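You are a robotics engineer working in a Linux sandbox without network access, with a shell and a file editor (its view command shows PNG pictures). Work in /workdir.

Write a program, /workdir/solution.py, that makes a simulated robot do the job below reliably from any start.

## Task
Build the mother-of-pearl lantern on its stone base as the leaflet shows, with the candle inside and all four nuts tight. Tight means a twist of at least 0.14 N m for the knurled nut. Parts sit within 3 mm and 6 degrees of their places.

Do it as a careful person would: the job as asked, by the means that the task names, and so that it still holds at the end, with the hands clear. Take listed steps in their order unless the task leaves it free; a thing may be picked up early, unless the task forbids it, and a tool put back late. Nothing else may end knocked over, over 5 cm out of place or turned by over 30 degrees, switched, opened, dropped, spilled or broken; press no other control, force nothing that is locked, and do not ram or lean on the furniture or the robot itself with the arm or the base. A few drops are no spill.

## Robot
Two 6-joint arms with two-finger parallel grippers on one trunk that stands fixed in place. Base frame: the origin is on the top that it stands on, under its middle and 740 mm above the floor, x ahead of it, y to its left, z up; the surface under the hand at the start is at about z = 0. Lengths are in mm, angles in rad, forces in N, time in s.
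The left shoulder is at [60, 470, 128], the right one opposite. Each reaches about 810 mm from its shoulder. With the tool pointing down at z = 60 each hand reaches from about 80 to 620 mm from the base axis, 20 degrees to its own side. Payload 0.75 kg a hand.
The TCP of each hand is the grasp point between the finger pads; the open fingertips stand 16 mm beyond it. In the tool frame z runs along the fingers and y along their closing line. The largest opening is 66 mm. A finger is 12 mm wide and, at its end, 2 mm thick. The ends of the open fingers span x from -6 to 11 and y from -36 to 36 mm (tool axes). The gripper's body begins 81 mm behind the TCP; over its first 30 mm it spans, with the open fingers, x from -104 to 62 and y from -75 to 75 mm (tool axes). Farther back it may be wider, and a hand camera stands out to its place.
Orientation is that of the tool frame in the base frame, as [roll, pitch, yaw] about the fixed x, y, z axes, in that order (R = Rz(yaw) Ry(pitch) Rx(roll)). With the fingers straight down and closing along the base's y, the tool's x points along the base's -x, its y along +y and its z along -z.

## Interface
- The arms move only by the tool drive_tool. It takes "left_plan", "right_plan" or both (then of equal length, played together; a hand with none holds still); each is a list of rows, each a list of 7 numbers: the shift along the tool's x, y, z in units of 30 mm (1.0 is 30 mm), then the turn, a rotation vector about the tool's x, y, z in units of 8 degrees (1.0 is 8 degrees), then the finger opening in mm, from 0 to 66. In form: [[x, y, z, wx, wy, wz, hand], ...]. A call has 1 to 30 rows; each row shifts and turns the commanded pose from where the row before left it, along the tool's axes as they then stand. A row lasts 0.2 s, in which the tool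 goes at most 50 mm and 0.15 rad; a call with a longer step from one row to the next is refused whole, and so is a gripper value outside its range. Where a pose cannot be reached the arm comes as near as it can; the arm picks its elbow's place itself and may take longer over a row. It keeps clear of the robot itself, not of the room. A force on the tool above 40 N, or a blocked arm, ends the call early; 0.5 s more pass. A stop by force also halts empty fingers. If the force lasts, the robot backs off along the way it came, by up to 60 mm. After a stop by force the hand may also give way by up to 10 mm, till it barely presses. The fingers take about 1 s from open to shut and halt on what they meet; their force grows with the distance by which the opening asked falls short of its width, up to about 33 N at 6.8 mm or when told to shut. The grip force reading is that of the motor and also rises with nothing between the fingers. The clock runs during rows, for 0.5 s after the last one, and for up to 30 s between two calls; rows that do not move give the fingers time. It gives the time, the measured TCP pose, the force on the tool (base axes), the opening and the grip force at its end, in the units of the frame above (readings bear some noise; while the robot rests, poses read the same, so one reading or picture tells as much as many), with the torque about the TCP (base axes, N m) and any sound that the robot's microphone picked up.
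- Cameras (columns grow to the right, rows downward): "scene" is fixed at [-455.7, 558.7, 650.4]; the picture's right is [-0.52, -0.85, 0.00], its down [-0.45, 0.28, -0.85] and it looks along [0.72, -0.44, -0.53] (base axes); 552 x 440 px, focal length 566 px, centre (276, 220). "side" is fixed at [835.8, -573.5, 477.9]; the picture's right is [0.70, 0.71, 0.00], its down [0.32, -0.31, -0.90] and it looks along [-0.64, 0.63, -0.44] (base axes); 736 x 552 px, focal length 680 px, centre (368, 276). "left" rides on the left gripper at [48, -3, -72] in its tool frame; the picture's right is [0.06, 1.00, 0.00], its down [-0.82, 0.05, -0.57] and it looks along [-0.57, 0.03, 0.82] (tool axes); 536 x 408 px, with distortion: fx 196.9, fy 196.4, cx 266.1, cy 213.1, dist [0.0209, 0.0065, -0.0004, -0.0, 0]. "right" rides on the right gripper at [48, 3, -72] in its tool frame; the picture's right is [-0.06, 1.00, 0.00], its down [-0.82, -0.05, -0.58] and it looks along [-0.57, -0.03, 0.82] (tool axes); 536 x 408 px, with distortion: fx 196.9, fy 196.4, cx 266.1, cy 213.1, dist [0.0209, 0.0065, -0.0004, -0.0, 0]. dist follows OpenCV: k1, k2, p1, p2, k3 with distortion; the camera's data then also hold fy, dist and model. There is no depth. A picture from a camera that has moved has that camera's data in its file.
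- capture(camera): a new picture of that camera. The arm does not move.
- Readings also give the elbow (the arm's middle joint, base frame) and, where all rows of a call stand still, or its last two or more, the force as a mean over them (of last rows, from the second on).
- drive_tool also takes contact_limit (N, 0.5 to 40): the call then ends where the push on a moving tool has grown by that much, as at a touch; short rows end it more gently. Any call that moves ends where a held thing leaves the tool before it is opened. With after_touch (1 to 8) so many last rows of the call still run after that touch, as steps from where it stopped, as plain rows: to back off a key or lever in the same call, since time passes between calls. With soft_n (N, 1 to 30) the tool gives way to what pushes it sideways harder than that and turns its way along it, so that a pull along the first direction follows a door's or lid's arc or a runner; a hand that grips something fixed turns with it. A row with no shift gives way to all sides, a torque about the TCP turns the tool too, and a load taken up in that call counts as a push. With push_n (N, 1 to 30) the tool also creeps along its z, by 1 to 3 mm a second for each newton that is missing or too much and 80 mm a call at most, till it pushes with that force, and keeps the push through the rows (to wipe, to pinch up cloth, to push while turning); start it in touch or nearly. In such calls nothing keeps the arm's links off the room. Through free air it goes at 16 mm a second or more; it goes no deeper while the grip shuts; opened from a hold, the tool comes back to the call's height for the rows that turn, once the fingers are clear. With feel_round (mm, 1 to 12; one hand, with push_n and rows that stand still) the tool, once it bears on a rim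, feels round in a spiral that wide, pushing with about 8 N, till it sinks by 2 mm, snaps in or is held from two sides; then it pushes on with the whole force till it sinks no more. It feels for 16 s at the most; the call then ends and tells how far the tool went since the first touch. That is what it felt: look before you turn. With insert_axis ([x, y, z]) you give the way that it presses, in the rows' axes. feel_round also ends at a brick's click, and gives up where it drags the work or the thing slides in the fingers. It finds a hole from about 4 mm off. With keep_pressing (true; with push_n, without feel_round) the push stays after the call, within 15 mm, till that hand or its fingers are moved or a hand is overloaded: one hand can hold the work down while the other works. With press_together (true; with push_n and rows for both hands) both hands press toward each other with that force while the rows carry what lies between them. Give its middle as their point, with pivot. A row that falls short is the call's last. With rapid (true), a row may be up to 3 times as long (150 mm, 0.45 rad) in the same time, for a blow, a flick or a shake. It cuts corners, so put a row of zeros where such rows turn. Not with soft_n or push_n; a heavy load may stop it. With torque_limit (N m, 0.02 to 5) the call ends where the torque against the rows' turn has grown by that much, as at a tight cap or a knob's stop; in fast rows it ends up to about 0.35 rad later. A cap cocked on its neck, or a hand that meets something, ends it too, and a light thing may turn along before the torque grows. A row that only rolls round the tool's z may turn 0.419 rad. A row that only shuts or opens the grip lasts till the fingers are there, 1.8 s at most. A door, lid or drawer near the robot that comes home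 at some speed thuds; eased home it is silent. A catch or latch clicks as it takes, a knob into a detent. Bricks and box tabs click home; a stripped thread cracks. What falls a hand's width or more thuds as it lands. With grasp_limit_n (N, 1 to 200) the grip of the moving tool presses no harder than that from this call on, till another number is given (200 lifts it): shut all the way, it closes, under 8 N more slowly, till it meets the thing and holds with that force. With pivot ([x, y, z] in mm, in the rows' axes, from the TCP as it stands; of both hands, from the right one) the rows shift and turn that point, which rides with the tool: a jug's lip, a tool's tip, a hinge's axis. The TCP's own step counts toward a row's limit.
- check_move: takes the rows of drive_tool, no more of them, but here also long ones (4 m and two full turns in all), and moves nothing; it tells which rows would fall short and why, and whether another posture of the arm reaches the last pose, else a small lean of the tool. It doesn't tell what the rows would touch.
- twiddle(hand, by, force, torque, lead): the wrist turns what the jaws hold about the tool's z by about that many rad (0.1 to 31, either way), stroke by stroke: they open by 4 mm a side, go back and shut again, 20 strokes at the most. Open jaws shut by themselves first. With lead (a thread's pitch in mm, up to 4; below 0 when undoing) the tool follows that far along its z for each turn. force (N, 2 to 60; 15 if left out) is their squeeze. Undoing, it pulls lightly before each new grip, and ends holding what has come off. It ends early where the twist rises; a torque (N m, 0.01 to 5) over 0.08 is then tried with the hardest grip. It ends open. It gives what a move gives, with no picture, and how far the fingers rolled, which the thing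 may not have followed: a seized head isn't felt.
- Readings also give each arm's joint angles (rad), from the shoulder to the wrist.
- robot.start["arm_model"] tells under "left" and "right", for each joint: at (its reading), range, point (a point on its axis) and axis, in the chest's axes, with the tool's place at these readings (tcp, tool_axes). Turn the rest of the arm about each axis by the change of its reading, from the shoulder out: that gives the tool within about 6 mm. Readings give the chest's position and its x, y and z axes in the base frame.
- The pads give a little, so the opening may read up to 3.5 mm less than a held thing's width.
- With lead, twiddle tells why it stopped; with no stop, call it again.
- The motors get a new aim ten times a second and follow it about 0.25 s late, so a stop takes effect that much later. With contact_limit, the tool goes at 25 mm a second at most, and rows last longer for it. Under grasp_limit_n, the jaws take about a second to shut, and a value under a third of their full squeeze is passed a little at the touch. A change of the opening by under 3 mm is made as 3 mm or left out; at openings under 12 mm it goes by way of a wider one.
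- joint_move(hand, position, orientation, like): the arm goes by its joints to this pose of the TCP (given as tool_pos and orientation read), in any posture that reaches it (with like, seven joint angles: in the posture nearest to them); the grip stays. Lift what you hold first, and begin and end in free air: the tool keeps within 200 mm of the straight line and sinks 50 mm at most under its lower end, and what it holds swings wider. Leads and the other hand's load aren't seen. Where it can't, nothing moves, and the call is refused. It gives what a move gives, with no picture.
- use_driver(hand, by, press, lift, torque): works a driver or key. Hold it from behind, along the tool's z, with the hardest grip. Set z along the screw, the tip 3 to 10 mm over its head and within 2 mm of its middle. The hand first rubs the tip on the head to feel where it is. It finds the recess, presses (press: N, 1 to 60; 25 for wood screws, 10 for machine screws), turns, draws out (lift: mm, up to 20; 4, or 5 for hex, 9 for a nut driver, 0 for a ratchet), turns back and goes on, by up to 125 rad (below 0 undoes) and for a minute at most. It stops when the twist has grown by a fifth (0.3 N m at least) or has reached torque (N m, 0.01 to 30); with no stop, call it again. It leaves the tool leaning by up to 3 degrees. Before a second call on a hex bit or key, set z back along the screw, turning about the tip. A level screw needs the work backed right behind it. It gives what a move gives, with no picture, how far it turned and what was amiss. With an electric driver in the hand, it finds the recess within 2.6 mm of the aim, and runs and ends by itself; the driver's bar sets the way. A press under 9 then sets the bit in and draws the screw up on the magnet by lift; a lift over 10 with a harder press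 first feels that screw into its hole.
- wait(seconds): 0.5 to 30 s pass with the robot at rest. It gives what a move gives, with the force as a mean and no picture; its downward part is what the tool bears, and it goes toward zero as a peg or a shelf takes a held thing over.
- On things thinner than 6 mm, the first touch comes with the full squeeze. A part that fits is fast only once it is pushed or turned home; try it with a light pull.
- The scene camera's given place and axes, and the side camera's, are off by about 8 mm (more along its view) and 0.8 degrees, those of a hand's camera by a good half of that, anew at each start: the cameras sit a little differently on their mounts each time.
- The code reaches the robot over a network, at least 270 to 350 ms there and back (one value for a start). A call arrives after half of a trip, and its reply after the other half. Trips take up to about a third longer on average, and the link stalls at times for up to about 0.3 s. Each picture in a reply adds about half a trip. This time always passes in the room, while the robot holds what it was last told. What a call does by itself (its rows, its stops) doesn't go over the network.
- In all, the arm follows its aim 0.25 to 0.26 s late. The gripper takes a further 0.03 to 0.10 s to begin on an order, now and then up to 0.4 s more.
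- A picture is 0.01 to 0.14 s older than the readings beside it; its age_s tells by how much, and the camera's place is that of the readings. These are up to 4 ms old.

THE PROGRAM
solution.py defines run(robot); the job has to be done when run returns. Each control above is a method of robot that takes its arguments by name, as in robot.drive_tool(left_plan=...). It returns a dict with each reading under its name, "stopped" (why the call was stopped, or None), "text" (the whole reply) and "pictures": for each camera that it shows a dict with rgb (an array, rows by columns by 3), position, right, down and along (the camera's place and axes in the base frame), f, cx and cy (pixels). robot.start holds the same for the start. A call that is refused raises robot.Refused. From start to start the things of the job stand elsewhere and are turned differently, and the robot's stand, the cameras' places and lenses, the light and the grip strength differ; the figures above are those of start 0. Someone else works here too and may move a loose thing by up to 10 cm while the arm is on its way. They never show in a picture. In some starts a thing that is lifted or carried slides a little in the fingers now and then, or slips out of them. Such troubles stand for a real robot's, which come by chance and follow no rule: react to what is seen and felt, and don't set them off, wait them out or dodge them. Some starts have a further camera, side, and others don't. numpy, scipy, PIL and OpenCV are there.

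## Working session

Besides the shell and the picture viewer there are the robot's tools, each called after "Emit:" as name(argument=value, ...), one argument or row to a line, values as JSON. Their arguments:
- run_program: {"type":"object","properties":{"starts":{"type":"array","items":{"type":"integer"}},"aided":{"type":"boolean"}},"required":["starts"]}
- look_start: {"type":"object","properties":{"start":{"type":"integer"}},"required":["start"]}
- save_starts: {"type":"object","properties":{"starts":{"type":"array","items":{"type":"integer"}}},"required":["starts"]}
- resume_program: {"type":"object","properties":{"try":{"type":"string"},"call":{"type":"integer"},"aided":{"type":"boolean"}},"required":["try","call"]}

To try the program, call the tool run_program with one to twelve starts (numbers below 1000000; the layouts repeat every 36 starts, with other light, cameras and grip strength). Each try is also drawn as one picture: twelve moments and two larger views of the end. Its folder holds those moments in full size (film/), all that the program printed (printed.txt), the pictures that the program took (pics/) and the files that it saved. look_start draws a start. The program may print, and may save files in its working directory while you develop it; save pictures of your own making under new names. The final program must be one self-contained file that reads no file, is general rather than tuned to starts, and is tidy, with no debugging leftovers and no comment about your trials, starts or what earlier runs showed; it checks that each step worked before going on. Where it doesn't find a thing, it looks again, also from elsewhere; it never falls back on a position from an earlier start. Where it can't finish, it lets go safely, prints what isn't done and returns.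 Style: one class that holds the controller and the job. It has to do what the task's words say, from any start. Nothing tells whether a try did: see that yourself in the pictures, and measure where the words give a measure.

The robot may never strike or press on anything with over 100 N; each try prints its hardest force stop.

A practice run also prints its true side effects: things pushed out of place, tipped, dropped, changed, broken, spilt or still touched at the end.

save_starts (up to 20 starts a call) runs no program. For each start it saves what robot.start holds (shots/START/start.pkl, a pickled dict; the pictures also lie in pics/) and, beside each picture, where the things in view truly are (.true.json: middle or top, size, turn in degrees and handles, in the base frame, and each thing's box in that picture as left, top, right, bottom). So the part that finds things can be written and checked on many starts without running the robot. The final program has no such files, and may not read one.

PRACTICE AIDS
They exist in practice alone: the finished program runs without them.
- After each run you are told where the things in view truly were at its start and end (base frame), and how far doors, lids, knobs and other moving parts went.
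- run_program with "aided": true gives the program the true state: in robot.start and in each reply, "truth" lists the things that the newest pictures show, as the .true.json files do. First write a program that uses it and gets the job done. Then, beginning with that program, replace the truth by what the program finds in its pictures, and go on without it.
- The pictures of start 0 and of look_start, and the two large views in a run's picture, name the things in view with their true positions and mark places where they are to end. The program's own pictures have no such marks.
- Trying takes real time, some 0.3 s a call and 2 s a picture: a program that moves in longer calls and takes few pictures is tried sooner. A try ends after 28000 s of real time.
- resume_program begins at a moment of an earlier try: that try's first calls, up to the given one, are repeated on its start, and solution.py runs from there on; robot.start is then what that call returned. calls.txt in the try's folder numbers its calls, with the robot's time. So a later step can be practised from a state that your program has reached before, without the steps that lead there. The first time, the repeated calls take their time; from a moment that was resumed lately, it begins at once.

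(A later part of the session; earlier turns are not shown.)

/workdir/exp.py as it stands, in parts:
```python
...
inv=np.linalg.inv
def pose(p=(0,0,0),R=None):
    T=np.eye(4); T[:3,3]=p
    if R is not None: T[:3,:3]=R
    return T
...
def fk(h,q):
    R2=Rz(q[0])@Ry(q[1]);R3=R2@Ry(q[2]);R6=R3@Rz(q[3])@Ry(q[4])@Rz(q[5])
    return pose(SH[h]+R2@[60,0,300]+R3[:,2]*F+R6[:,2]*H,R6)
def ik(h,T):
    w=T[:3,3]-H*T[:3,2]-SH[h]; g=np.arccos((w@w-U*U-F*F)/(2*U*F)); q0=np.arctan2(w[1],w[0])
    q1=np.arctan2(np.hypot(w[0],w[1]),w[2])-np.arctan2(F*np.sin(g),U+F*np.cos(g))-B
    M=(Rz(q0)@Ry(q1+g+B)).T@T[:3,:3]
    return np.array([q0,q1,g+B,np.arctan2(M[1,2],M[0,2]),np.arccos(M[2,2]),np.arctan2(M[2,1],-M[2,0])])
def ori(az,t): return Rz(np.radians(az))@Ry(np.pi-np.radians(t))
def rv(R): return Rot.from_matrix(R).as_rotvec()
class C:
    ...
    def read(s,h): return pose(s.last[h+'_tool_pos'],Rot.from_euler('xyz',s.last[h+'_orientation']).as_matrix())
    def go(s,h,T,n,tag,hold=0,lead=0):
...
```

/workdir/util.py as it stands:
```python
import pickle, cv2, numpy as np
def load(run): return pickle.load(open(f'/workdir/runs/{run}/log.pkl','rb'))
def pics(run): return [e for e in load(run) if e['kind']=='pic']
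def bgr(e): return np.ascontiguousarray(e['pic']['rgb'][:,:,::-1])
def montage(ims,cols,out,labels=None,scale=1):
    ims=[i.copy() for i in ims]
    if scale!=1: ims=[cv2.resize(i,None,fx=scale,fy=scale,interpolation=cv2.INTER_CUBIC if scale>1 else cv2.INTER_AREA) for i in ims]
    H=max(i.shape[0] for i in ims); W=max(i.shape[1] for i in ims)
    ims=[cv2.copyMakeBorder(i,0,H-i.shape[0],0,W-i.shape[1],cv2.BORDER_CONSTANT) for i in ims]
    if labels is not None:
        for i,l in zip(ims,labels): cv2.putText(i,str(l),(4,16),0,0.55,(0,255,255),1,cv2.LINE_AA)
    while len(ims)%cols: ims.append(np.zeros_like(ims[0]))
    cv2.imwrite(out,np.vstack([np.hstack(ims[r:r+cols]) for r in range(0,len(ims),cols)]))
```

```bash
cd /workdir && cat exp.py && cat kin1.py
```

```text
import numpy as np, pickle
from scipy.spatial.transform import Rotation as Rot
inv=np.linalg.inv
def pose(p=(0,0,0),R=None):
    T=np.eye(4); T[:3,3]=p
    if R is not None: T[:3,:3]=R
    return T
def Rz(a): c,s=np.cos(a),np.sin(a); return np.array([[c,-s,0],[s,c,0],[0,0,1]])
def Ry(a): c,s=np.cos(a),np.sin(a); return np.array([[c,0,s],[0,1,0],[-s,0,c]])
SH={'left':np.array([60,470,128.]),'right':np.array([60,-470,128.])}
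U,B,F,H=np.hypot(60,300),np.arctan2(60,300),300,199.8
def fk(h,q):
    R2=Rz(q[0])@Ry(q[1]);R3=R2@Ry(q[2]);R6=R3@Rz(q[3])@Ry(q[4])@Rz(q[5])
    return pose(SH[h]+R2@[60,0,300]+R3[:,2]*F+R6[:,2]*H,R6)
def ik(h,T):
    w=T[:3,3]-H*T[:3,2]-SH[h]; g=np.arccos((w@w-U*U-F*F)/(2*U*F)); q0=np.arctan2(w[1],w[0])
    q1=np.arctan2(np.hypot(w[0],w[1]),w[2])-np.arctan2(F*np.sin(g),U+F*np.cos(g))-B
    M=(Rz(q0)@Ry(q1+g+B)).T@T[:3,:3]
    return np.array([q0,q1,g+B,np.arctan2(M[1,2],M[0,2]),np.arccos(M[2,2]),np.arctan2(M[2,1],-M[2,0])])
def ori(az,t): return Rz(np.radians(az))@Ry(np.pi-np.radians(t))
def rv(R): return Rot.from_matrix(R).as_rotvec()
class C:
    def __init__(s,r):
        s.r=r;s.last=r.start; s.aim={h:s.read(h) for h in SH}; s.lag={h:np.array([[3,12,9,5,5,5],[3,18,9,5,5,5]])*1e-3 for h in SH}; s.log=[]
    def read(s,h): return pose(s.last[h+'_tool_pos'],Rot.from_euler('xyz',s.last[h+'_orientation']).as_matrix())
    def go(s,h,T,n,tag,hold=0,lead=0):
        q0=ik(h,s.read(h)); q1=ik(h,T); d=np.where(abs(q1-q0)>0.0007,np.sign(q1-q0),0)
        o=np.where(d>0,s.lag[h][0],s.lag[h][1])*d; rows=[]; o0=ik(h,s.aim[h])-q0
        cm=[q0+o0+(o-o0)*0.85]*lead+[q0+(q1-q0)*np.sin(np.pi/2*(i+1)/n)+o for i in range(n)]
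        cm+=[cm[-1]]*hold
        for q in cm:
            A=fk(h,q); rel=inv(s.aim[h])@A; s.aim[h]=A; rows.append([*(rel[:3,3]/30),*(rv(rel[:3,:3])/np.radians(8)),66])
        s.last=s.r.drive_tool(**{h+'_plan':rows}); Tm=s.read(h); qm=ik(h,Tm)
        for j in range(6):
            if d[j]: k=int(d[j]<0); s.lag[h][k,j]+=0.7*(d[j]*(cm[-1][j]-qm[j])-s.lag[h][k,j])
        f=lambda v,n=0:' '.join('%4.*f'%(n,x) for x in v)
        e=(Tm-T)@[0,0,60,1]
        print(tag,f(e[:3],1),'| dq',f(np.clip((q1-q0)*1e3,-99,99)),'| e',f((qm-q1)*1e3),'| lag',f((cm[-1]-qm)*1e3))
        s.log.append(dict(tag=tag,h=h,q0=q0,q1=q1,qm=qm,cm=cm[-1],e=e[:3],r={k:v for k,v in s.last.items()}))
def run(robot):
    c=C(robot); rng=np.random.default_rng(1)
    c.go('right',pose([250,-330,240],ori(30,0)),16,'park')
    h='left'
    for k,(n,hold,lead) in enumerate([(1,0,0),(3,0,1),(3,2,1),(6,0,1)]*2):
        p=np.array([300,60,205.])+rng.uniform(-20,20,3); R=ori(-90,10 if k<4 else 0)
        c.go(h,pose(p+[0,0,25],R),26 if k==0 else 6,'far%d'%k)
        c.go(h,pose(p,R),4,'dwn%d'%k)
        for i in range(4): c.go(h,pose(p,R),n,'fix%d'%k,hold,lead)
        for i in range(2): p=p-[0,0,5]; c.go(h,pose(p,R),n,'stp%d'%k,hold,lead)
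    pickle.dump(c.log,open('log.pkl','wb'))
from kin0 import *
JI=[0,1,3,4,5,6]
def ik(m,T,q):
    q=np.array(q,float)
    for _ in range(8):
        F,ax,pt=fk(m,q); J=np.vstack([np.cross(ax,F[:3,3]-pt).T,ax.T])
        e=np.r_[T[:3,3]-F[:3,3],Rot.from_matrix(T[:3,:3]@F[:3,:3].T).as_rotvec()]
        q[JI]+=np.linalg.solve(J,e)
    return q[JI]
if __name__=='__main__':
  M=pickle.load(open('shots/0/start.pkl','rb'))['arm_model']['left']
  prev=None
  for e in load('005_start0')[1:]:
    q=e['r']['left_joint angles']; qc=ik(M,pose(*e['cmd']),q); qm=ik(M,tool(e['r'],'left'),q)
    if prev is None: prev=qc
    F,ax,pt=fk(M,q); J=np.vstack([np.cross(ax,F[:3,3]-pt).T/1000,ax.T]); tau=J.T@np.r_[e['r']['left_ft_force'],e['r']['left_torque']]
    f=lambda v,n=0:' '.join('%5.*f'%(n,x) for x in v)
    print('%-5s'%e['tag'],f((qc-prev)*1000),'|',f((qm-qc)*1000),'|',f(tau,1)); prev=qc
```

View /workdir/start0/pics/000_side.png

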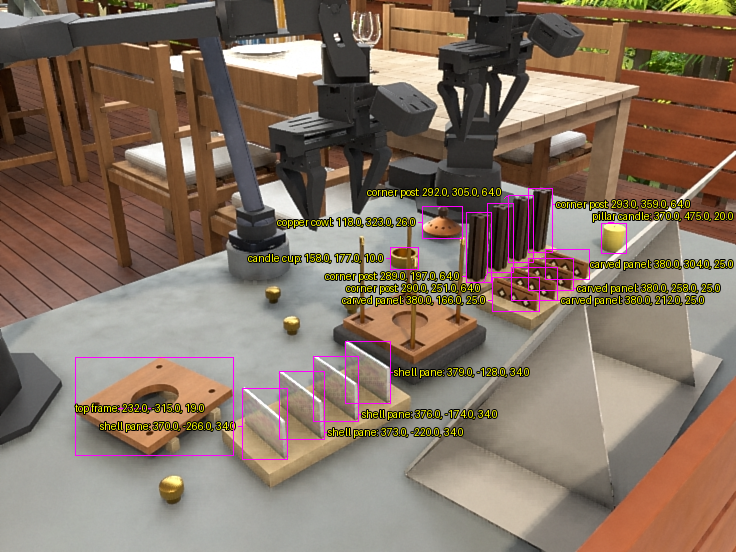

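View /workdir/start0/pics/000_scene.png

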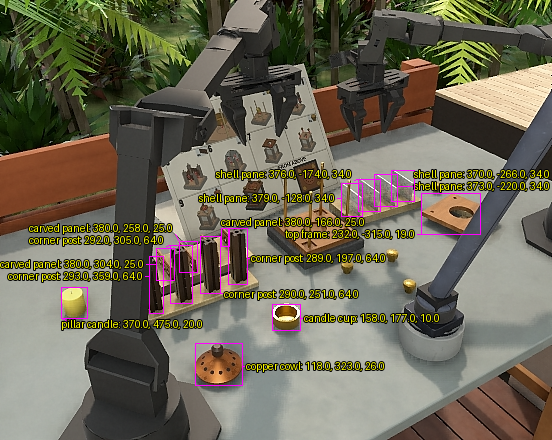

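```bash
cd /workdir && cat kin0.py boot3.py && cat runs/007_start0/printed.txt | head -90 && ls runs/004_start0 tmp && cat shots/0/pics/000_scene.true.json | head -50
```

```text
from vis0 import *
from util import *
from scipy.optimize import least_squares
np.set_printoptions(suppress=True,linewidth=160)
def fk(m,q):
    T=np.eye(4); ax=[];pt=[]
    for j in (0,1,3,4,5,6):
        a=np.array(m['axis'][j]);a/=np.linalg.norm(a);p=np.array(m['point'][j])+[0,0,128]
        ax.append(T[:3,:3]@a);pt.append(apply(T,p))
        R=turn(a*(q[j]-m['at'][j])); T=T@pose(p-R@p,R)
    u,_,v=np.linalg.svd(np.array(m['tool_axes']).T)
    return T@pose(np.array(m['tcp'])+[0,0,128],u@v),np.array(ax),np.array(pt)
def tool(r,h): return pose(r[h+'_tool_pos'],Rot.from_euler('xyz',r[h+'_orientation']).as_matrix())
if __name__=='__main__':
  idx,views,g,o=pickle.load(open('tmp/ba2.pkl','rb')); P=pics('004_start0')
  M=pickle.load(open('shots/0/start.pkl','rb'))['arm_model']
  for h in('left','right'):
    D=[]
    for i,v in zip(idx,views):
        if P[i]['cam']!=h: continue
        r=P[i]['r']; q=np.array(r[h+'_joint angles']); T,ax,pt=fk(M[h],q); Tr=tool(r,h); X=inv(Tr)@cam_pose(v[0])
        D.append((i,q,Tr,X,v[1],ax,pt,v[2]))
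        if len(D)<4: print(i,unstep(inv(T)@Tr).round(3),unstep(X).round(3))
    def res(x,show=False):
        out=[]
        for i,q,Tr,X,Tc,ax,pt,sd in D:
            m=[(pt[2],1.0),((pt[2]+pt[4])/2,0.6),(pt[4],0.3),(Tr[:3,3]-110*Tr[:3,2],0.7)]
            tau=[sum(w*np.cross(c-pt[j],[0,0,-1])@ax[j] for c,w in m[k:])/1000 for j,k in((1,0),(2,1),(3,2),(4,3),(5,3))]
            dq=x[6:12]+np.r_[0,x[12:17]*tau]
            T=np.eye(4)
            for j in range(6): R=turn(ax[j]*dq[j]); T=T@pose(pt[j]-R@pt[j],R)
            Tp=step(x[17:23])@T@Tr@X@step(x[:6]); 
            e=np.r_[Tc[:3,3]-Tp[:3,3],Rot.from_matrix(Tc[:3,:3]@Tp[:3,:3].T).as_rotvec()]
            if show: print(i,e[:3].round(1),np.degrees(e[3:]).round(2),q.round(2),np.round(tau,2))
            out+=list(e/np.r_[np.hypot(sd[:3],.5),np.hypot(sd[3:],.003)])
        return np.r_[out,x[:3]/5,x[3:6]/.01,x[6:12]/.06,x[12:17]/.3,x[17:20]/1,x[20:23]/.002]
    s=least_squares(res,np.zeros(23),loss='soft_l1'); x=s.x; res(x,True)
    print(h,'he',x[:3].round(1),np.degrees(x[3:6]).round(2),'off',np.degrees(x[6:12]).round(2),'comp',np.degrees(x[12:17]).round(2),x[17:20].round(1),np.degrees(x[20:]).round(2))
from boot import *
import geo0
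idx,views,g,o=pickle.load(open('tmp/ba.pkl','rb'))
g.update(tip=154,rod=44,wood=124,wood_h=35,fr=44,pr_h=12)
def base(g):
    s=Shape(); s.solid([[*c,z] for c in rect(0,0,146,146) for z in (0,g['stone_h'])]); s.box(0,0,g['wood'],g['wood'],g['stone_h'],g['wood_h'],n=20)
    s.circle(0,0,g['wood_h'],g['rec'],32)
    for a in(-1,1):
        for b in(-1,1):
            x,y=a*g['rod'],b*g['rod']; s.loop(rect(x,y,g['sock'],g['sock']),g['wood_h'],4); s.cone(x,y,g['rod_r'],g['wood_h'],g['rod_r'],g['tip']-10,14); s.circle(x,y,g['tip'],g['tip_r'],12)
    return s
geo0.base=base; g['tip_r']=2
v=views[idx.index(8)]; v[1]=cam_pose(v[0])@step([-3,-0.5,1,*np.radians([1.2,0.3,-1.4])])
v=views[idx.index(51)]; v[1]=cam_pose(v[0])@step([3.8,-4,5.7,*np.radians([-1.2,1.7,-4.3])])
gfree='stone_h wood wood_h rod_r tip tip_r sock rec pr_l pr_w pr_h gw gd bore nr_l nr_w nr_h sr_l sr_w sr_h fh fb cup_in cowl_z'.split()
ofree=dict(base=[0,1,2],panelrack=[0,1,2],frame=[0,1,2],panerack=[0,1,2],postrack=[2],cup=[0,1],cowl=[0,1],candle=[0,1])
bundle(views,g,o,gfree,ofree,[4,4,3,3,3,2.5,2,2,2,2,2,2])
np.set_printoptions(suppress=True)
print({k:round(float(v),2) for k,v in g.items()}); print({k:np.round(v,3) for k,v in o.items()})
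pickle.dump((idx,views,g,o),open('tmp/ba2.pkl','wb'))
park  0.2 -0.4  0.4 | dq  -99  -99   99   -0  -52  -99 | e   -7   -7    4    5   -6   -9 | lag    4  -11    5   -5    1    4
far0 -1.3  0.3 -3.9 | dq  -72  -99   99  -99  -99   99 | e   -2    6    3    0    1    1 | lag   -1  -24    6   -5   -6    4
dwn0 -0.3  0.2  0.7 | dq    2   -5   78   -1  -84    8 | e    1   -1   -0   -3    2    3 | lag    2  -21    7   -2   -8    1
fix0  2.4  0.4  0.6 | dq   -1    1    0    3   -2   -3 | e    2   -1    0    5   -4   -3 | lag   -3   13   -0   -0   -3   -2
fix0  1.4 -0.5  0.2 | dq   -2    1   -0   -5    4    3 | e    1   -0    1    1   -5   -1 | lag   -4   13   -1   -4   10    4
fix0 -1.7  1.2 -0.4 | dq   -1    0   -1   -1    5    1 | e   -2   -1    2    0    6    1 | lag   -2    1   -2   -4    3    2
fix0 -0.0  0.2  0.3 | dq    2    1   -2   -0   -6   -1 | e    0    0   -1   -0    2    2 | lag    2   -0   -8    0   -6   -5
stp0  0.7  0.6 -0.6 | dq   -0    1   16   -0  -18   -0 | e    1   -1    3    1   -2    1 | lag   -1   14    4   -1   -3   -1
stp0 -1.2 -0.3 -0.2 | dq   -1    2   12   -2  -14    1 | e   -3   -2    3    2   -2   -2 | lag    1   15    2   -6   -2    4
far1 -0.6  0.9 -1.6 | dq    4   99  -99    1   99  -19 | e   -1   -4   12    1   -6    4 | lag    2   19  -20    1   11   -8
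dwn1 -0.7 -0.4 -1.0 | dq    1   -4   85   -1  -81    5 | e   -0   -0    4   -3   -4    5 | lag    0  -21   -1   -3    1   -2
fix1  0.2  0.1  2.0 | dq    0    0   -4    3    4   -5 | e   -1   -0   -6    2    6   -3 | lag    1    0  -10   -1    3   -4
fix1  0.0 -0.1  1.2 | dq    1    0    6   -2   -6    3 | e   -0    1   -6    0    5   -2 | lag    0   -1    6   -3   -5    2
fix1  0.2 -0.2  0.9 | dq    0   -1    6   -0   -5    2 | e   -1    1   -4    2    3   -3 | lag    1  -22    8   -2   -6    4
fix1 -0.5  0.5  0.1 | dq    1   -1    4   -2   -3    3 | e   -1   -0   -1    1    3   -2 | lag    3  -21    8   -5   -8    5
stp1  0.1  0.2  0.8 | dq    1   -0   18   -1  -20    4 | e    1   -2    1   -1    0   -2 | lag    2    2    7   -3   -8    7
stp1  0.9 -0.3 -3.2 | dq   -1    2   17    1  -17    4 | e   -0    3    6    2   -9    0 | lag   -0   15    1   -2    1    6
far2  0.6  0.6 -0.8 | dq   -4  -16  -99   -1   99  -17 | e   -0    4   -4    3    5   -5 | lag   -0  -25   -8   -3    0    0
dwn2  0.4 -0.2  0.9 | dq    0  -13   99   -4  -92   14 | e    1    3   -9    0    7    2 | lag   -1  -27   12   -4   -9    4
fix2  0.0  1.1 -0.4 | dq   -1   -3    9   -0   -7   -2 | e   -1   -5    8    4   -5   -4 | lag    1  -22    1   -4   -2    3
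fix2  0.4  0.1 -1.9 | dq    1    5   -8   -4    5    4 | e   -0    3    1    2   -1    4 | lag    2   12  -10   -6    3    1
fix2  0.1 -0.8  1.3 | dq    0   -3   -1   -2    1   -4 | e   -1    3   -9   -0    6    5 | lag    1  -26   -1   -5   -3   -3
fix2 -0.1  0.4  0.8 | dq    1   -3    9    0   -6   -5 | e   -0   -6    8    1   -6   -0 | lag    0  -19   -4   -1    3   -1
stp2 -0.2  0.6 -1.1 | dq    0    6   10   -1  -11    2 | e    1   -0    4   -1   -1    3 | lag   -1   14   -6   -4    2   -1
stp2  0.4 -0.2  1.4 | dq   -1   -0   13    1  -16   -1 | e   -0    0   -5    1    3   -1 | lag    0   -0    0   -1   -2   -0
far3  2.3 -1.2  0.4 | dq  -44  -99   42    6   58  -50 | e    1   -2    3    3  -12    1 | lag   -1  -19   -4   -4   10   -1
dwn3  0.7 -0.8  1.4 | dq   -1   -1   84   -4  -73    7 | e   -0   -3    0    1   -4   -1 | lag   -0  -16   -4   -5    4    1
fix3 -0.6  0.4 -0.2 | dq    0    3   -0   -1    4    1 | e   -1   -1    2    1    0   -1 | lag    1   14   -2   -6    6    2
fix3 -0.2 -0.1 -2.1 | dq    1    1   -2   -1   -0    1 | e   -2    3    2    2   -2   -2 | lag    4   11   -6   -2    2    3
fix3 -1.0  1.0 -2.0 | dq    2   -3   -2   -2    2    2 | e    1    3    2   -3    4    2 | lag    3  -20   -7   -2    3    1
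fix3 -1.0  0.8 -0.6 | dq   -1   -3   -2    3   -4   -2 | e    0   -1    4   -2    1    1 | lag   -1  -18  -10   -1    2   -2
stp3  0.3  0.3  2.3 | dq   -0    2   13    2  -17    1 | e    1    1   -9    0   10   -0 | lag   -1   11    6   -2   -8    2
stp3  0.6  0.0  2.1 | dq   -1   -0   25   -1  -26    2 | e    1    0   -7   -1    7   -1 | lag   -1   -0   10    1  -12    3
far4 -0.6  0.2  0.5 | dq  -16   99  -99   92   99  -25 | e    1   -4    4   -3   -2   -2 | lag   -1   15  -13    1    6    0
dwn4  0.2  0.4 -4.1 | dq   -1   -4   91    3  -86    2 | e    0    0   13    2  -12    2 | lag   -1  -18   -5   -1    3    1
fix4  0.5  0.4 -0.6 | dq   -0   -0  -13   -2   12   -2 | e    1   -1    4    1   -4    2 | lag   -1    1  -16   -5    9   -3
fix4 -0.2  0.1  1.5 | dq   -1    1   -4   -1    4   -2 | e   -1   -1   -4    1    4    1 | lag    1   15  -11   -5    4   -3
fix4  0.7 -0.5 -0.2 | dq    1    1    4   -1   -4   -1 | e   -0    2   -3    1   -0   -5 | lag    0   -2    2   -1   -1    2
fix4 -0.4  1.2 -1.0 | dq    0   -2    3   -1    0    5 | e   -0    1    2    2    3   -1 | lag    0  -19   -1   -6   -3    3
stp4 -0.5 -0.3  1.7 | dq    0   -2   16   -2  -20    1 | e   -1    1   -7   -1    7   -3 | lag    1  -20    7   -4   -8    5
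stp4 -0.4 -0.2 -0.2 | dq    1   -1   24    1  -24    3 | e   -0    1   -1   -1    1    5 | lag    0  -21    5    1   -6   -0
far5  0.3 -0.0 -0.3 | dq  -18   99  -99    1   99  -23 | e   -1    4   -5    3    4    4 | lag    0   10   -6   -3    1   -3
dwn5 -0.3 -0.2 -3.2 | dq    1  -23   99   -3  -99   -4 | e   -1    8   -2    0    2   -1 | lag    4  -29    8   -5   -8   -1
fix5  0.2  0.2 -1.3 | dq    1   -8    2   -0   -2    1 | e    0    3   -0    0    1   -2 | lag    3  -29    7   -0   -8    3
fix5  0.9 -0.6  0.3 | dq   -0   -3    0   -0   -1    2 | e    1   -3    4    1   -7   -2 | lag   -1  -25   -4   -1   -1    4
fix5  0.6 -1.0  0.5 | dq   -1    3   -4   -1    7    2 | e    0   -4    5   -0   -9   -0 | lag   -0   15  -13   -5   11    4
fix5  0.1  0.6  0.4 | dq   -0    4   -5    0    9    0 | e    0   -3    4    1   -1    2 | lag   -0   17  -15   -1   10   -2
stp5 -0.2  0.5 -3.7 | dq   -0    1   16   -1  -17   -2 | e   -2    6    2    3    0    0 | lag    2   10    5   -8   -3   -2
stp5 -1.3  0.1 -1.2 | dq    2   -8   17   -3  -18   -0 | e   -1    7   -7   -1    9    0 | lag    5  -33   12   -5  -12   -0
far6 -1.1  0.9  3.2 | dq  -12  -16  -99    1   99  -13 | e   -2   -4   -5    1    8    0 | lag    2  -27  -10   -3    1   -2
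dwn6 -0.7 -0.2 -0.2 | dq    2  -18   99   -1  -99   -0 | e   -1   -7   12   -1  -10    1 | lag    5  -21   -2   -5    0   -1
fix6  0.3  0.4  0.5 | dq    1    7  -12    1   10   -1 | e    2   -4    5   -1   -4   -1 | lag    3   16  -16   -2    7    1
fix6  0.8 -0.1 -0.0 | dq   -2    4   -5    1    4    1 | e    3    1   -1   -2   -0    0 | lag   -1   14  -13    0    7    3
fix6  0.1  0.9 -1.2 | dq   -3   -1    1    2    0   -0 | e    2    2    1   -1    2   -0 | lag   -3  -25    1    1   -2    0
fix6  0.4 -0.9  2.4 | dq   -2   -2   -1    1   -2    0 | e   -1   -2   -5    2    0   -3 | lag   -1  -23   -8   -1   -3    3
stp6  0.1 -0.1 -0.2 | dq    1   -1   26   -2  -19    3 | e    0   -4    6   -0   -6   -2 | lag    4  -20   -5   -5    3    6
stp6  0.2 -0.2  0.5 | dq   -0    1   14    0  -12    2 | e   -1   -3    2    2   -3    1 | lag    1   17   -6   -2    5    4
far7 -0.6  0.2 -2.8 | dq   16    9  -99   -2   99   14 | e   -2    1    8    1   -4    2 | lag    5   15  -18   -6   11    3
dwn7 -0.6 -0.1  1.0 | dq    2  -25   99   -1  -95   -2 | e   -1    6  -12   -1   12   -2 | lag    5  -26    7   -5   -8    0
fix7 -0.2 -0.2  0.1 | dq    1   -6   12    1  -12    2 | e   -1   -1    1    1   -1    1 | lag    1  -24    3   -2   -4    3
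fix7 -0.7  2.4 -1.2 | dq    1    1   -1   -1    1   -1 | e    0   -1    5    1    5    2 | lag    5    1   -5   -6    4   -2
fix7  1.3 -2.4  0.8 | dq   -0    1   -5   -1   -5   -2 | e   -0    6  -12    1   -0   -1 | lag    0   10   -4   -7   -4    0
fix7 -0.5  0.2  0.2 | dq    0   -6   12   -1    0    1 | e   -0   -4    5   -1   -3   -0 | lag    0  -21   -2    1    3    0
stp7 -0.1 -0.6  1.7 | dq    0    0   17    1  -16    0 | e   -0    1   -8   -1    5   -1 | lag    0   -1    7   -0   -8    1
stp7 -0.3 -0.2  0.2 | dq    0   -4   29    1  -23    1 | e   -1    3   -5   -0    5    1 | lag    1  -25   10   -0  -12   -1
runs/004_start0:
calls.txt
film
film.png
log.pkl
pics
printed.txt
solution.py

tmp:
a.jpg
a.png
b.jpg
b.png
ba.pkl
ba2.pkl
bases.pkl
m0.jpg
m1.jpg
m2.jpg
views.pkl
{"time_s": 0.0, "things": [{"name": "candle cup", "centre": [158.0, 177.0, 10.0], "size": [46.0, 46.0, 20.0], "yaw": -43.0, "tilt": 0, "foot_top_z": [0.0, 20.0], "box": [272, 304, 300, 330]}, {"name": "pillar candle", "centre": [370.0, 475.0, 20.0], "size": [36.0, 36.0, 40.0], "yaw": -20.0, "tilt": 0, "foot_top_z": [0.0, 40.0], "box": [61, 287, 87, 318]}, {"name": "corner post", "centre": [293.0, 359.0, 64.0], "size": [22.0, 22.0, 104.0], "yaw": -91.0, "tilt": 0, "foot_top_z": [12.0, 116.0], "box": [149, 256, 163, 313]}, {"name": "corner post", "centre": [292.0, 305.0, 64.0], "size": [22.0, 22.0, 104.0], "yaw": -91.0, "tilt": 0, "foot_top_z": [12.0, 116.0], "box": [170, 245, 192, 303]}, {"name": "corner post", "centre": [290.0, 251.0, 64.0], "size": [22.0, 22.0, 104.0], "yaw": -91.0, "tilt": 0, "foot_top_z": [12.0, 116.0], "box": [200, 236, 220, 293]}, {"name": "corner post", "centre": [289.0, 197.0, 64.0], "size": [22.0, 22.0, 104.0], "yaw": -91.0, "tilt": 0, "foot_top_z": [12.0, 116.0], "box": [228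, 228, 247, 284]}, {"name": "carved panel", "centre": [380.0, 304.0, 25.0], "size": [72.0, 4.0, 40.0], "yaw": 0.0, "tilt": 0, "foot_top_z": [5.0, 45.0], "box": [156, 248, 174, 280]}, {"name": "carved panel", "centre": [380.0, 258.0, 25.0], "size": [72.0, 4.0, 40.0], "yaw": 0.0, "tilt": 0, "foot_top_z": [5.0, 45.0], "box": [179, 241, 197, 272]}, {"name": "carved panel", "centre": [380.0, 212.0, 25.0], "size": [72.0, 4.0, 40.0], "yaw": 0.0, "tilt": 0, "foot_top_z": [5.0, 45.0]}, {"name": "carved panel", "centre": [380.0, 166.0, 25.0], "size": [72.0, 4.0, 40.0], "yaw": 0.0, "tilt": 0, "foot_top_z": [5.0, 45.0], "box": [221, 228, 229, 246]}, {"name": "shell pane", "centre": [379.0, -128.0, 34.0], "size": [72.0, 4.0, 58.0], "yaw": -4.0, "tilt": 0, "foot_top_z": [5.0, 63.0], "box": [341, 183, 362, 216]}, {"name": "shell pane", "centre": [376.0, -174.0, 34.0], "size": [72.0, 4.0, 58.0], "yaw": -4.0, "tilt": 0, "foot_top_z": [5.0, 63.0], "box": [358, 179, 380, 211]}, {"name": "shell pane", "centre": [373.0, -220.0, 34.0], "size": [72.0, 4.0, 58.0], "yaw": -4.0, "tilt": 0, "foot_top_z": [5.0, 63.0], "box": [374, 174, 397, 206]}, {"name": "shell pane", "centre": [370.0, -266.0, 34.0], "size": [72.0, 4.0, 58.0], "yaw": -4.0, "tilt": 0, "foot_top_z": [5.0, 63.0], "box": [391, 170, 414, 201]}, {"name": "top frame", "centre": [232.0, -315.0, 19.0], "size": [120.0, 120.0, 10.0], "yaw": -79.0, "tilt": 0, "foot_top_z": [14.0, 24.0], "box": [421, 193, 480, 234]}, {"name": "copper cowl", "centre": [118.0, 323.0, 26.0], "size": [72.0, 72.0, 51.0], "yaw": 162.0, "tilt": 0, "foot_top_z": [0.0, 51.0], "box": [195, 343, 242, 385]}]}
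```

```bash
cd /workdir && python -c "
from util import *
P=pics('004_start0')
for i,e in enumerate(P): print(i,e['cam'],e['tag'],e['r'][e['cam']+'_tool_pos'] if e['cam'] in('left','right') else '')
montage([bgr(P[i]) for i in (6,8,10,12,14,16,18,20,22)],3,'tmp/a.jpg',labels=(6,8,10,12,14,16,18,20,22))
montage([bgr(P[i]) for i in (24,26,28,39,41,43,45,47,51)],3,'tmp/b.jpg',labels=(24,26,28,39,41,43,45,47,51))
"
```

```text
0 left fing66 [333.9, 120.6, 271.2]
1 left fing50 [333.8, 120.6, 271.1]
2 left fing35 [333.6, 120.8, 271.2]
3 left fing20 [334.4, 119.8, 270.2]
4 left fing8 [334.1, 120.2, 270.3]
5 left fing0 [334.1, 120.3, 270.4]
6 left base [314.6, 61.5, 215.6]
7 left base [314.5, 22.1, 184.0]
8 left base [301.2, 18.6, 169.9]
9 left base [314.7, 27.6, 167.9]
10 left base [316.8, 15.0, 126.9]
11 left base [312.5, 10.1, 83.7]
12 left base [314.0, 13.9, 183.5]
13 left post [289.7, 193.4, 193.9]
14 left post [288.8, 195.1, 150.5]
15 left post [289.6, 247.5, 144.4]
16 left post [290.2, 249.1, 137.1]
17 left post [269.8, 250.2, 143.6]
18 left post [240.7, 250.4, 137.5]
19 left panel [358.6, 252.4, 163.0]
20 left panel [387.5, 251.0, 162.2]
21 left panel [395.6, 298.1, 85.7]
22 left panel [393.5, 327.2, 64.2]
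23 left candle [366.8, 471.7, 92.2]
24 left candle [349.2, 471.6, 60.7]
25 left wide [198.2, 253.2, 200.6]
26 left cup [158.4, 175.8, 104.8]
27 left cup [159.2, 174.3, 50.6]
28 left cup [158.2, 177.7, 47.4]
29 left cowl [140.3, 255.7, 138.0]
30 left cowl [117.8, 319.8, 89.6]
31 left wide [198.6, 151.2, 202.0]
32 left nut [170.3, 22.6, 102.5]
33 right fing66 [248.5, -331.3, 241.0]
34 right fing50 [248.3, -331.0, 241.1]
35 right fing35 [248.3, -330.8, 241.2]
36 right fing20 [248.3, -331.0, 241.0]
37 right fing8 [248.2, -330.8, 241.0]
38 right fing0 [248.3, -331.1, 241.3]
39 right frame [233.2, -315.9, 154.6]
40 right frame [234.4, -313.9, 85.4]
41 right frame [232.0, -314.5, 62.2]
42 right pane [367.7, -266.5, 152.6]
43 right pane [371.2, -264.2, 96.0]
44 right pane [371.2, -277.3, 88.6]
45 right pane [370.0, -327.0, 58.1]
46 right pane [368.4, -331.0, 162.0]
47 right nut [200.4, -82.8, 152.2]
48 right nut [202.2, -79.1, 67.7]
49 right nut [183.1, -110.7, 29.7]
50 right base [228.3, -112.4, 89.4]
51 right base [269.4, -61.1, 172.4]
52 right base [299.1, -1.0, 203.6]
```

View /workdir/tmp/a.jpg

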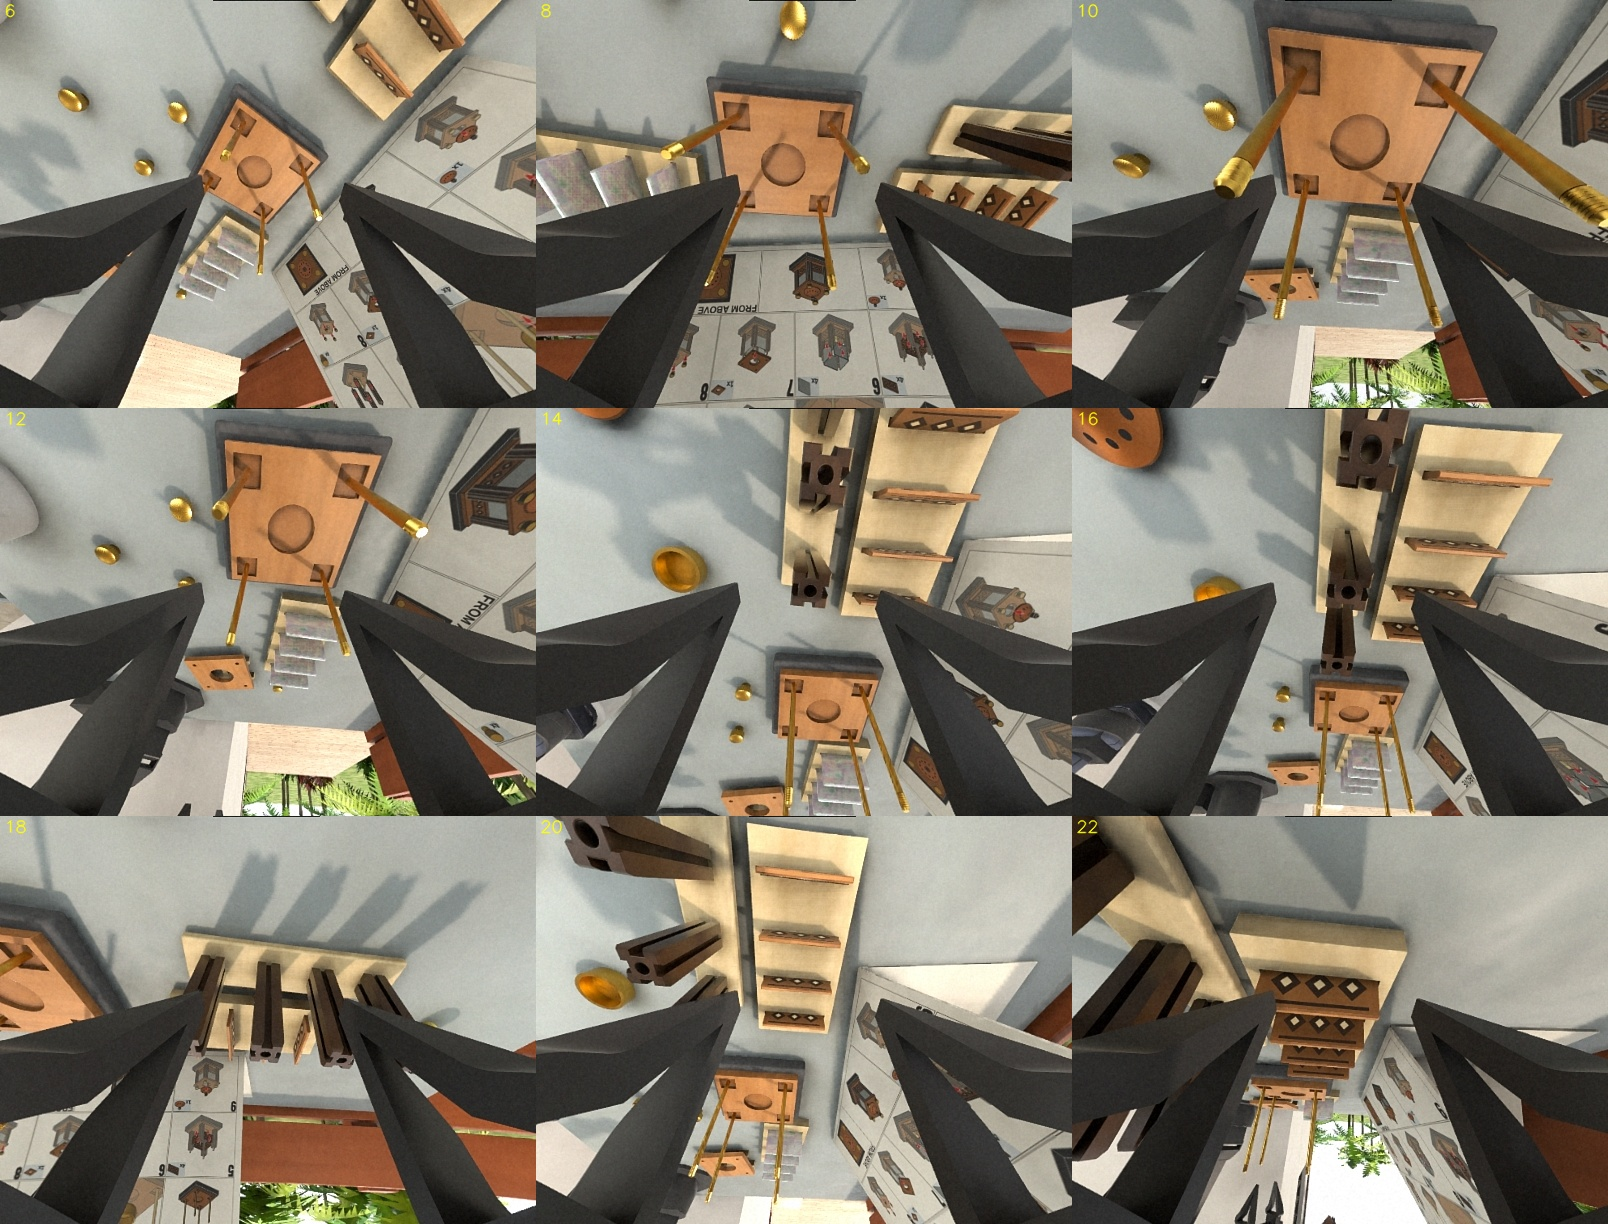

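View /workdir/tmp/b.jpg

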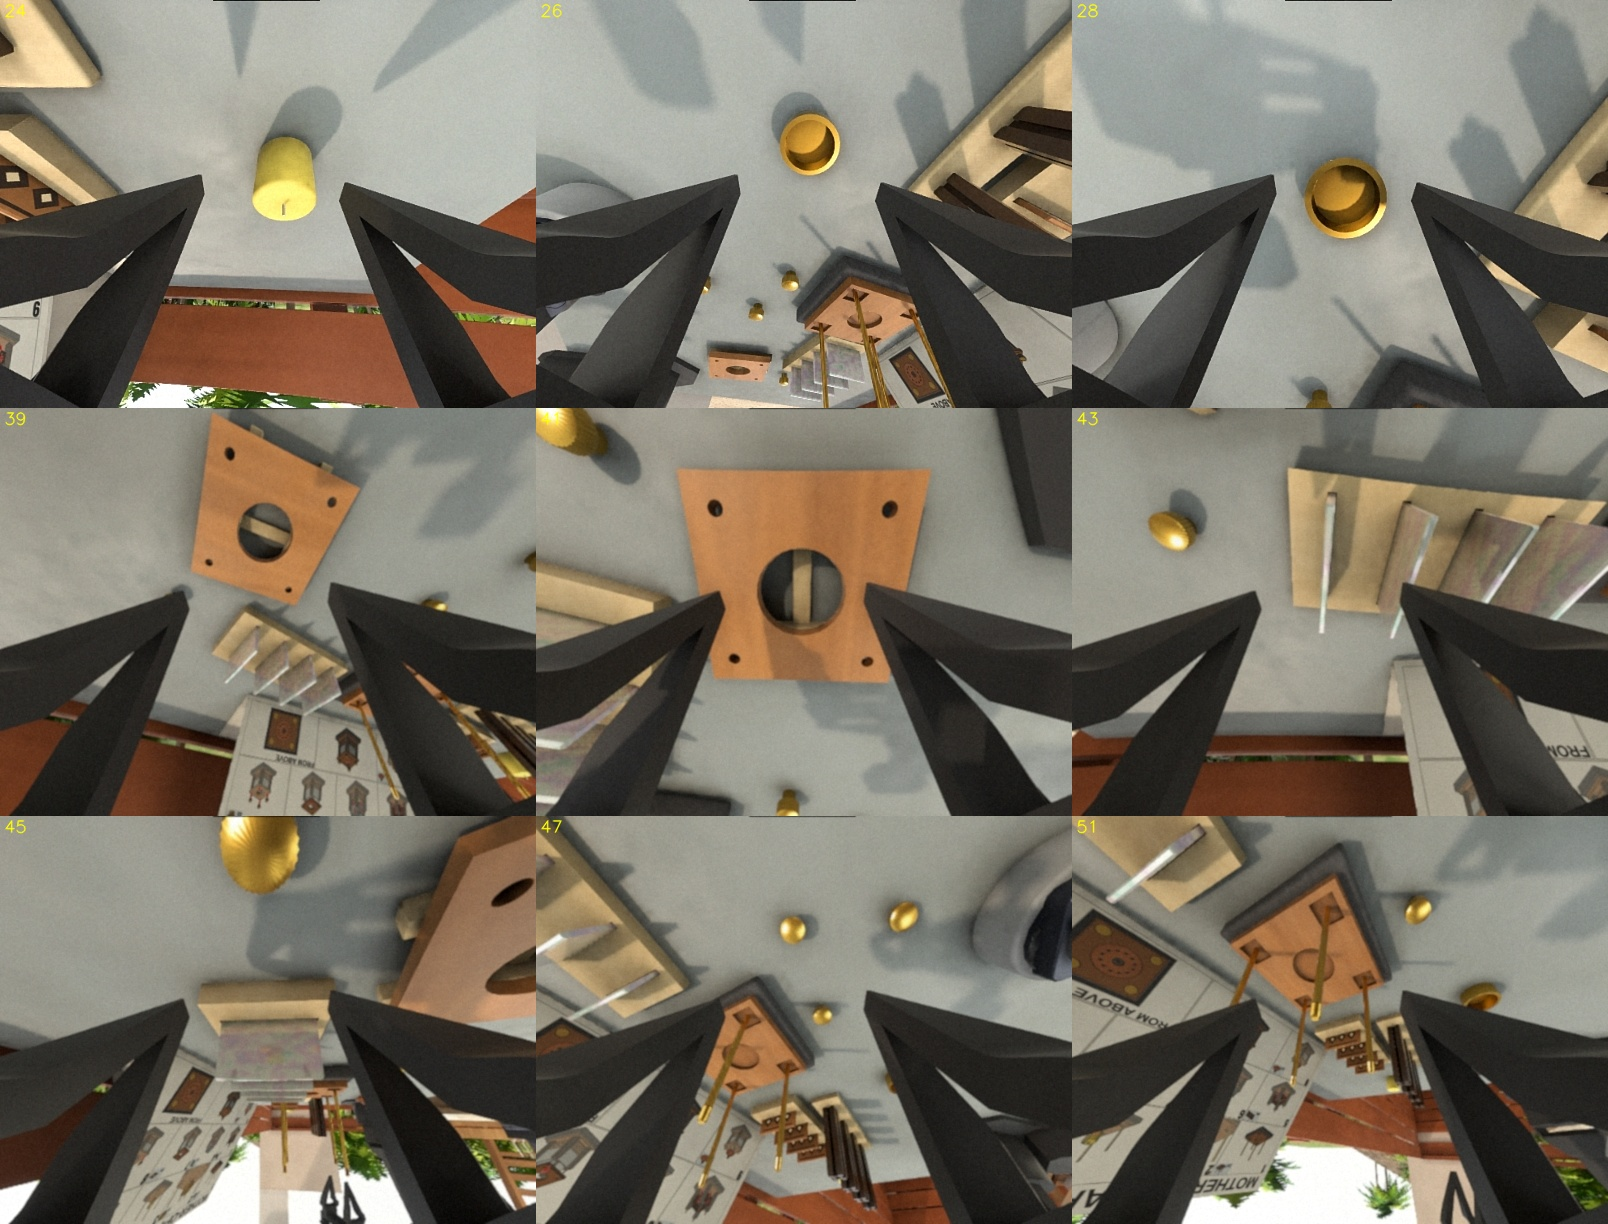

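```bash
cd /workdir && df -h . | tail -1; du -sh runs shots; ls runs/004_start0/pics | head -8; cat runs/004_start0/pics/$(ls runs/004_start0/pics | grep json | sed -n 9p); echo; head -12 runs/004_start0/calls.txt; python - <<'E'
import pickle,numpy as np,cv2,glob,json
from util import *
P=pics('004_start0'); fs=sorted(glob.glob('runs/004_start0/pics/*.png')); print(len(P),len(fs))
for f in fs[:8]:
    im=cv2.imread(f); print(f,[i for i,e in enumerate(P) if im.shape==bgr(e).shape and (im==bgr(e)).all()])
print({k:v for k,v in P[7]['pic'].items() if k!='rgb'})
for s in range(0,36,4):
    d=pickle.load(open(f'shots/{s}/start.pkl','rb')); m=d['arm_model']['left']
    print(s,d['chest position'],np.round(m['point'][1],1),np.round(m['tcp'],1),m['at'],d['left_tool_pos'],d['right_tool_pos'])
print(d.keys()); print(d['text'][:1500])
E
```

```text
/dev/vda        252G  1.8G   80G   3% /
123M	runs
173M	shots
000_left.json
000_left.png
000_right.json
000_right.png
000_scene.json
000_scene.png
000_side.json
000_side.png
{"position": [287.5, 116.0, 341.5], "right": [-0.0602, 0.9982, 0.0097], "down": [0.8216, 0.044, 0.5683], "along": [0.5669, 0.0422, -0.8227], "f": 196.9, "cx": 266.1, "cy": 213.1, "fy": 196.4, "dist": [0.0209, 0.0065, -0.0004, -0.0, 0], "model": "radial", "age_s": 0.079}
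1 2.3 s drive_tool
2 3.3 s drive_tool
3 4.7 s wait
4 5.0 s capture
5 6.3 s drive_tool
6 7.6 s wait
7 8.0 s capture
8 9.3 s drive_tool
9 10.6 s wait
10 10.9 s capture
11 12.3 s drive_tool
12 13.7 s wait
53 57
runs/004_start0/pics/000_left.png []
runs/004_start0/pics/000_right.png []
runs/004_start0/pics/000_scene.png []
runs/004_start0/pics/000_side.png []
runs/004_start0/pics/004_left.png [0]
runs/004_start0/pics/008_left.png [1]
runs/004_start0/pics/011_left.png [2]
runs/004_start0/pics/015_left.png [3]
{'position': array([288.4,  61.1, 254.8]), 'right': array([8.363e-01, 5.483e-01, 5.000e-04]), 'down': array([ 0.4465, -0.6816,  0.5796]), 'along': array([ 0.3182, -0.4844, -0.8149]), 'f': 196.9, 'cx': 266.1, 'cy': 213.1, 'fy': 196.4, 'dist': array([ 0.0209,  0.0065, -0.0004, -0.    ,  0.    ]), 'model': 'radial', 'age_s': 0.092}
0 [0.1, -0.1, 128.0] [ 60. 470.   0.] [333.8 120.4 142.6] [0.90652, 0.34505, 0.0, 0.95522, 0.0, 1.85424, 0.9053] [333.8, 120.3, 270.5] [330.9, -126.3, 223.4]
4 [0.2, 0.0, 128.0] [ 60. 470.   0.] [321.1 150.4  96.4] [0.88628, 0.18937, 0.0, 1.33919, -0.00035, 1.62316, 0.88436] [321.2, 150.2, 224.4] [338.7, -103.5, 257.8]
8 [0.1, 0.1, 128.1] [ 60. 470.   0.] [349.4 230.6  96.4] [0.69132, 0.06091, 0.0, 1.50884, -0.00017, 1.58284, 0.69045] [349.5, 230.4, 224.4] [347.2, -69.1, 222.2]
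12 [-0.0, -0.0, 128.1] [ 60. 470.   0.] [364.9 401.7 187.3] [0.22026, -0.11153, 0.0, 1.40447, 0.0, 1.85808, 0.22026] [364.8, 401.8, 315.3] [395.8, -470.3, 204.8]
16 [0.0, 0.1, 128.0] [ 60. 470.   0.] [287.1 208.  155.3] [0.85591, -0.01885, 0.0, 1.409, 0.0014, 1.76313, 0.85626] [287.2, 208.0, 283.5] [351.6, -43.8, 222.0]
20 [0.1, 0.0, 128.1] [ 60. 470.   0.] [350.8 228.3  96.5] [0.69342, 0.06929, 0.0, 1.49802, 0.0, 1.58458, 0.69185] [350.9, 228.1, 224.4] [281.0, -73.1, 265.9]
24 [0.0, 0.1, 127.8] [ 60. 470.   0.] [303.1 183.7 121. ] [0.86725, 0.06597, 0.0, 1.42035, -0.00052, 1.66801, 0.86481] [303.3, 183.5, 248.8] [345.5, -76.7, 222.5]
28 [0.0, 0.0, 127.9] [ 60. 470.   0.] [364.2 206.5  95.5] [0.71436, 0.15464, 0.0, 1.38963, -0.00087, 1.61007, 0.71227] [364.4, 206.5, 223.6] [339.6, -101.1, 222.5]
32 [0.2, -0.1, 128.1] [ 60. 470.   0.] [330.7 257.2 147.1] [0.66672, -0.03246, 0.0, 1.45246, -0.0007, 1.73206, 0.66549] [330.8, 257.1, 275.0] [340.3, -98.2, 222.6]
dict_keys(['stopped', 'text', 'time_s', 'left_tool_pos', 'left_orientation', 'left_ft_force', 'left_torque', 'left_opening', 'left_finger_force', 'left_joint angles', 'left_elbow', 'right_tool_pos', 'right_orientation', 'right_ft_force', 'right_torque', 'right_opening', 'right_finger_force', 'right_joint angles', 'right_elbow', 'chest position', 'chest axes', 'pictures', 'arm_model'])
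time_s: 0.0
left_tool_pos: [330.8, 257.1, 275.0]
left_orientation: [3.135, -0.007, 3.141]
left_ft_force: [0.2, -0.5, -1.1]
left_torque: [-0.03, -0.04, 0.01]
left_opening: 66.0
left_finger_force: 0.0
left_joint angles: [0.667, -0.033, 0.0, 1.452, 0.0, 1.731, 0.665]
left_elbow: [99.1, 439.2, 430.0]
right_tool_pos: [340.3, -98.2, 222.6]
right_orientation: [-3.133, -0.007, -3.141]
right_ft_force: [-1.0, 0.5, -0.3]
right_torque: [0.02, -0.01, -0.04]
right_opening: 66.0
right_finger_force: 0.1
right_joint angles: [0.925, 0.396, 0.0, 1.038, 0.0, 1.717, 0.923]
right_elbow: [163.1, -334.1, 382.1]
chest position: [0.2, -0.1, 128.1]
chest axes: [[1.0, -0.0002, 0.0], [0.0002, 1.0, 0.0], [0.0, 0.0, 1.0]]
```

```bash
cd /workdir && python - <<'E'
src=open('exp.py').read()
head=src[:src.index('def run(robot)')]
open('solution.py','w').write(head+'''
def run(robot):
    c=C(robot)
    c.go('right',pose([250,-330,240],ori(30,0)),16,'park')
    h='left'; T=pose([300,60,205.],ori(-90,10)); q0=ik(h,T)
    f=lambda v,n=0:' '.join('%6.*f'%(n,x) for x in v)
    def cmd(qs,tag):
        rows=[]
        for q in qs:
            A=fk(h,q); rel=inv(c.aim[h])@A; c.aim[h]=A; rows.append([*(rel[:3,3]/30),*(rv(rel[:3,:3])/np.radians(8)),66])
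        c.last=robot.drive_tool(**{h+'_plan':rows}); print(tag,f((qs[-1]-q0)*1e3,1),'|',f((ik(h,c.read(h))-q0)*1e3,1),c.last['time_s'])
    for k in range(2):
        c.last=robot.joint_move(hand=h,position=list(T[:3,3]),orientation=list(Rot.from_matrix(T[:3,:3]).as_euler('xyz')))
        print('jm',f((ik(h,c.read(h))-q0)*1e3,1),c.last['time_s'])
    print(c.last['text'])
    c.aim[h]=T
    s=np.array([1,3,2,1.5,1.5,1.5])*1e-3
    for i in list(range(0,16))+list(range(14,-16,-1))+list(range(-14,1)): cmd([q0+s*i],'ramp')
    for j in (2,4):
        e=np.eye(6)[j]*1e-3
        for a in (15,30,45,30,15,0,-15,0,15,0,15,0): cmd([q0+e*a],'step%d'%j)
    e=np.array([0,0,1,0,-1,0])*1e-3; a0=0
    for n in (2,5,10):
      for a in (40,80,40,0,40,80,40,0):
        cmd([q0+e*(a0+(a-a0)*(i+1)/n) for i in range(n)],'slow%d'%n); a0=a
    for k in range(4):
        c.last=robot.joint_move(hand=h,position=list(T[:3,3]),orientation=list(Rot.from_matrix(T[:3,:3]).as_euler('xyz'))); c.aim[h]=T
        print('jm',f((ik(h,c.read(h))-q0)*1e3,1),c.last['time_s'])
        cmd([q0+(i+1)*0.005*(-1)**k for i in range(12)],'away')
''')
E
```

```text
(no output)
```

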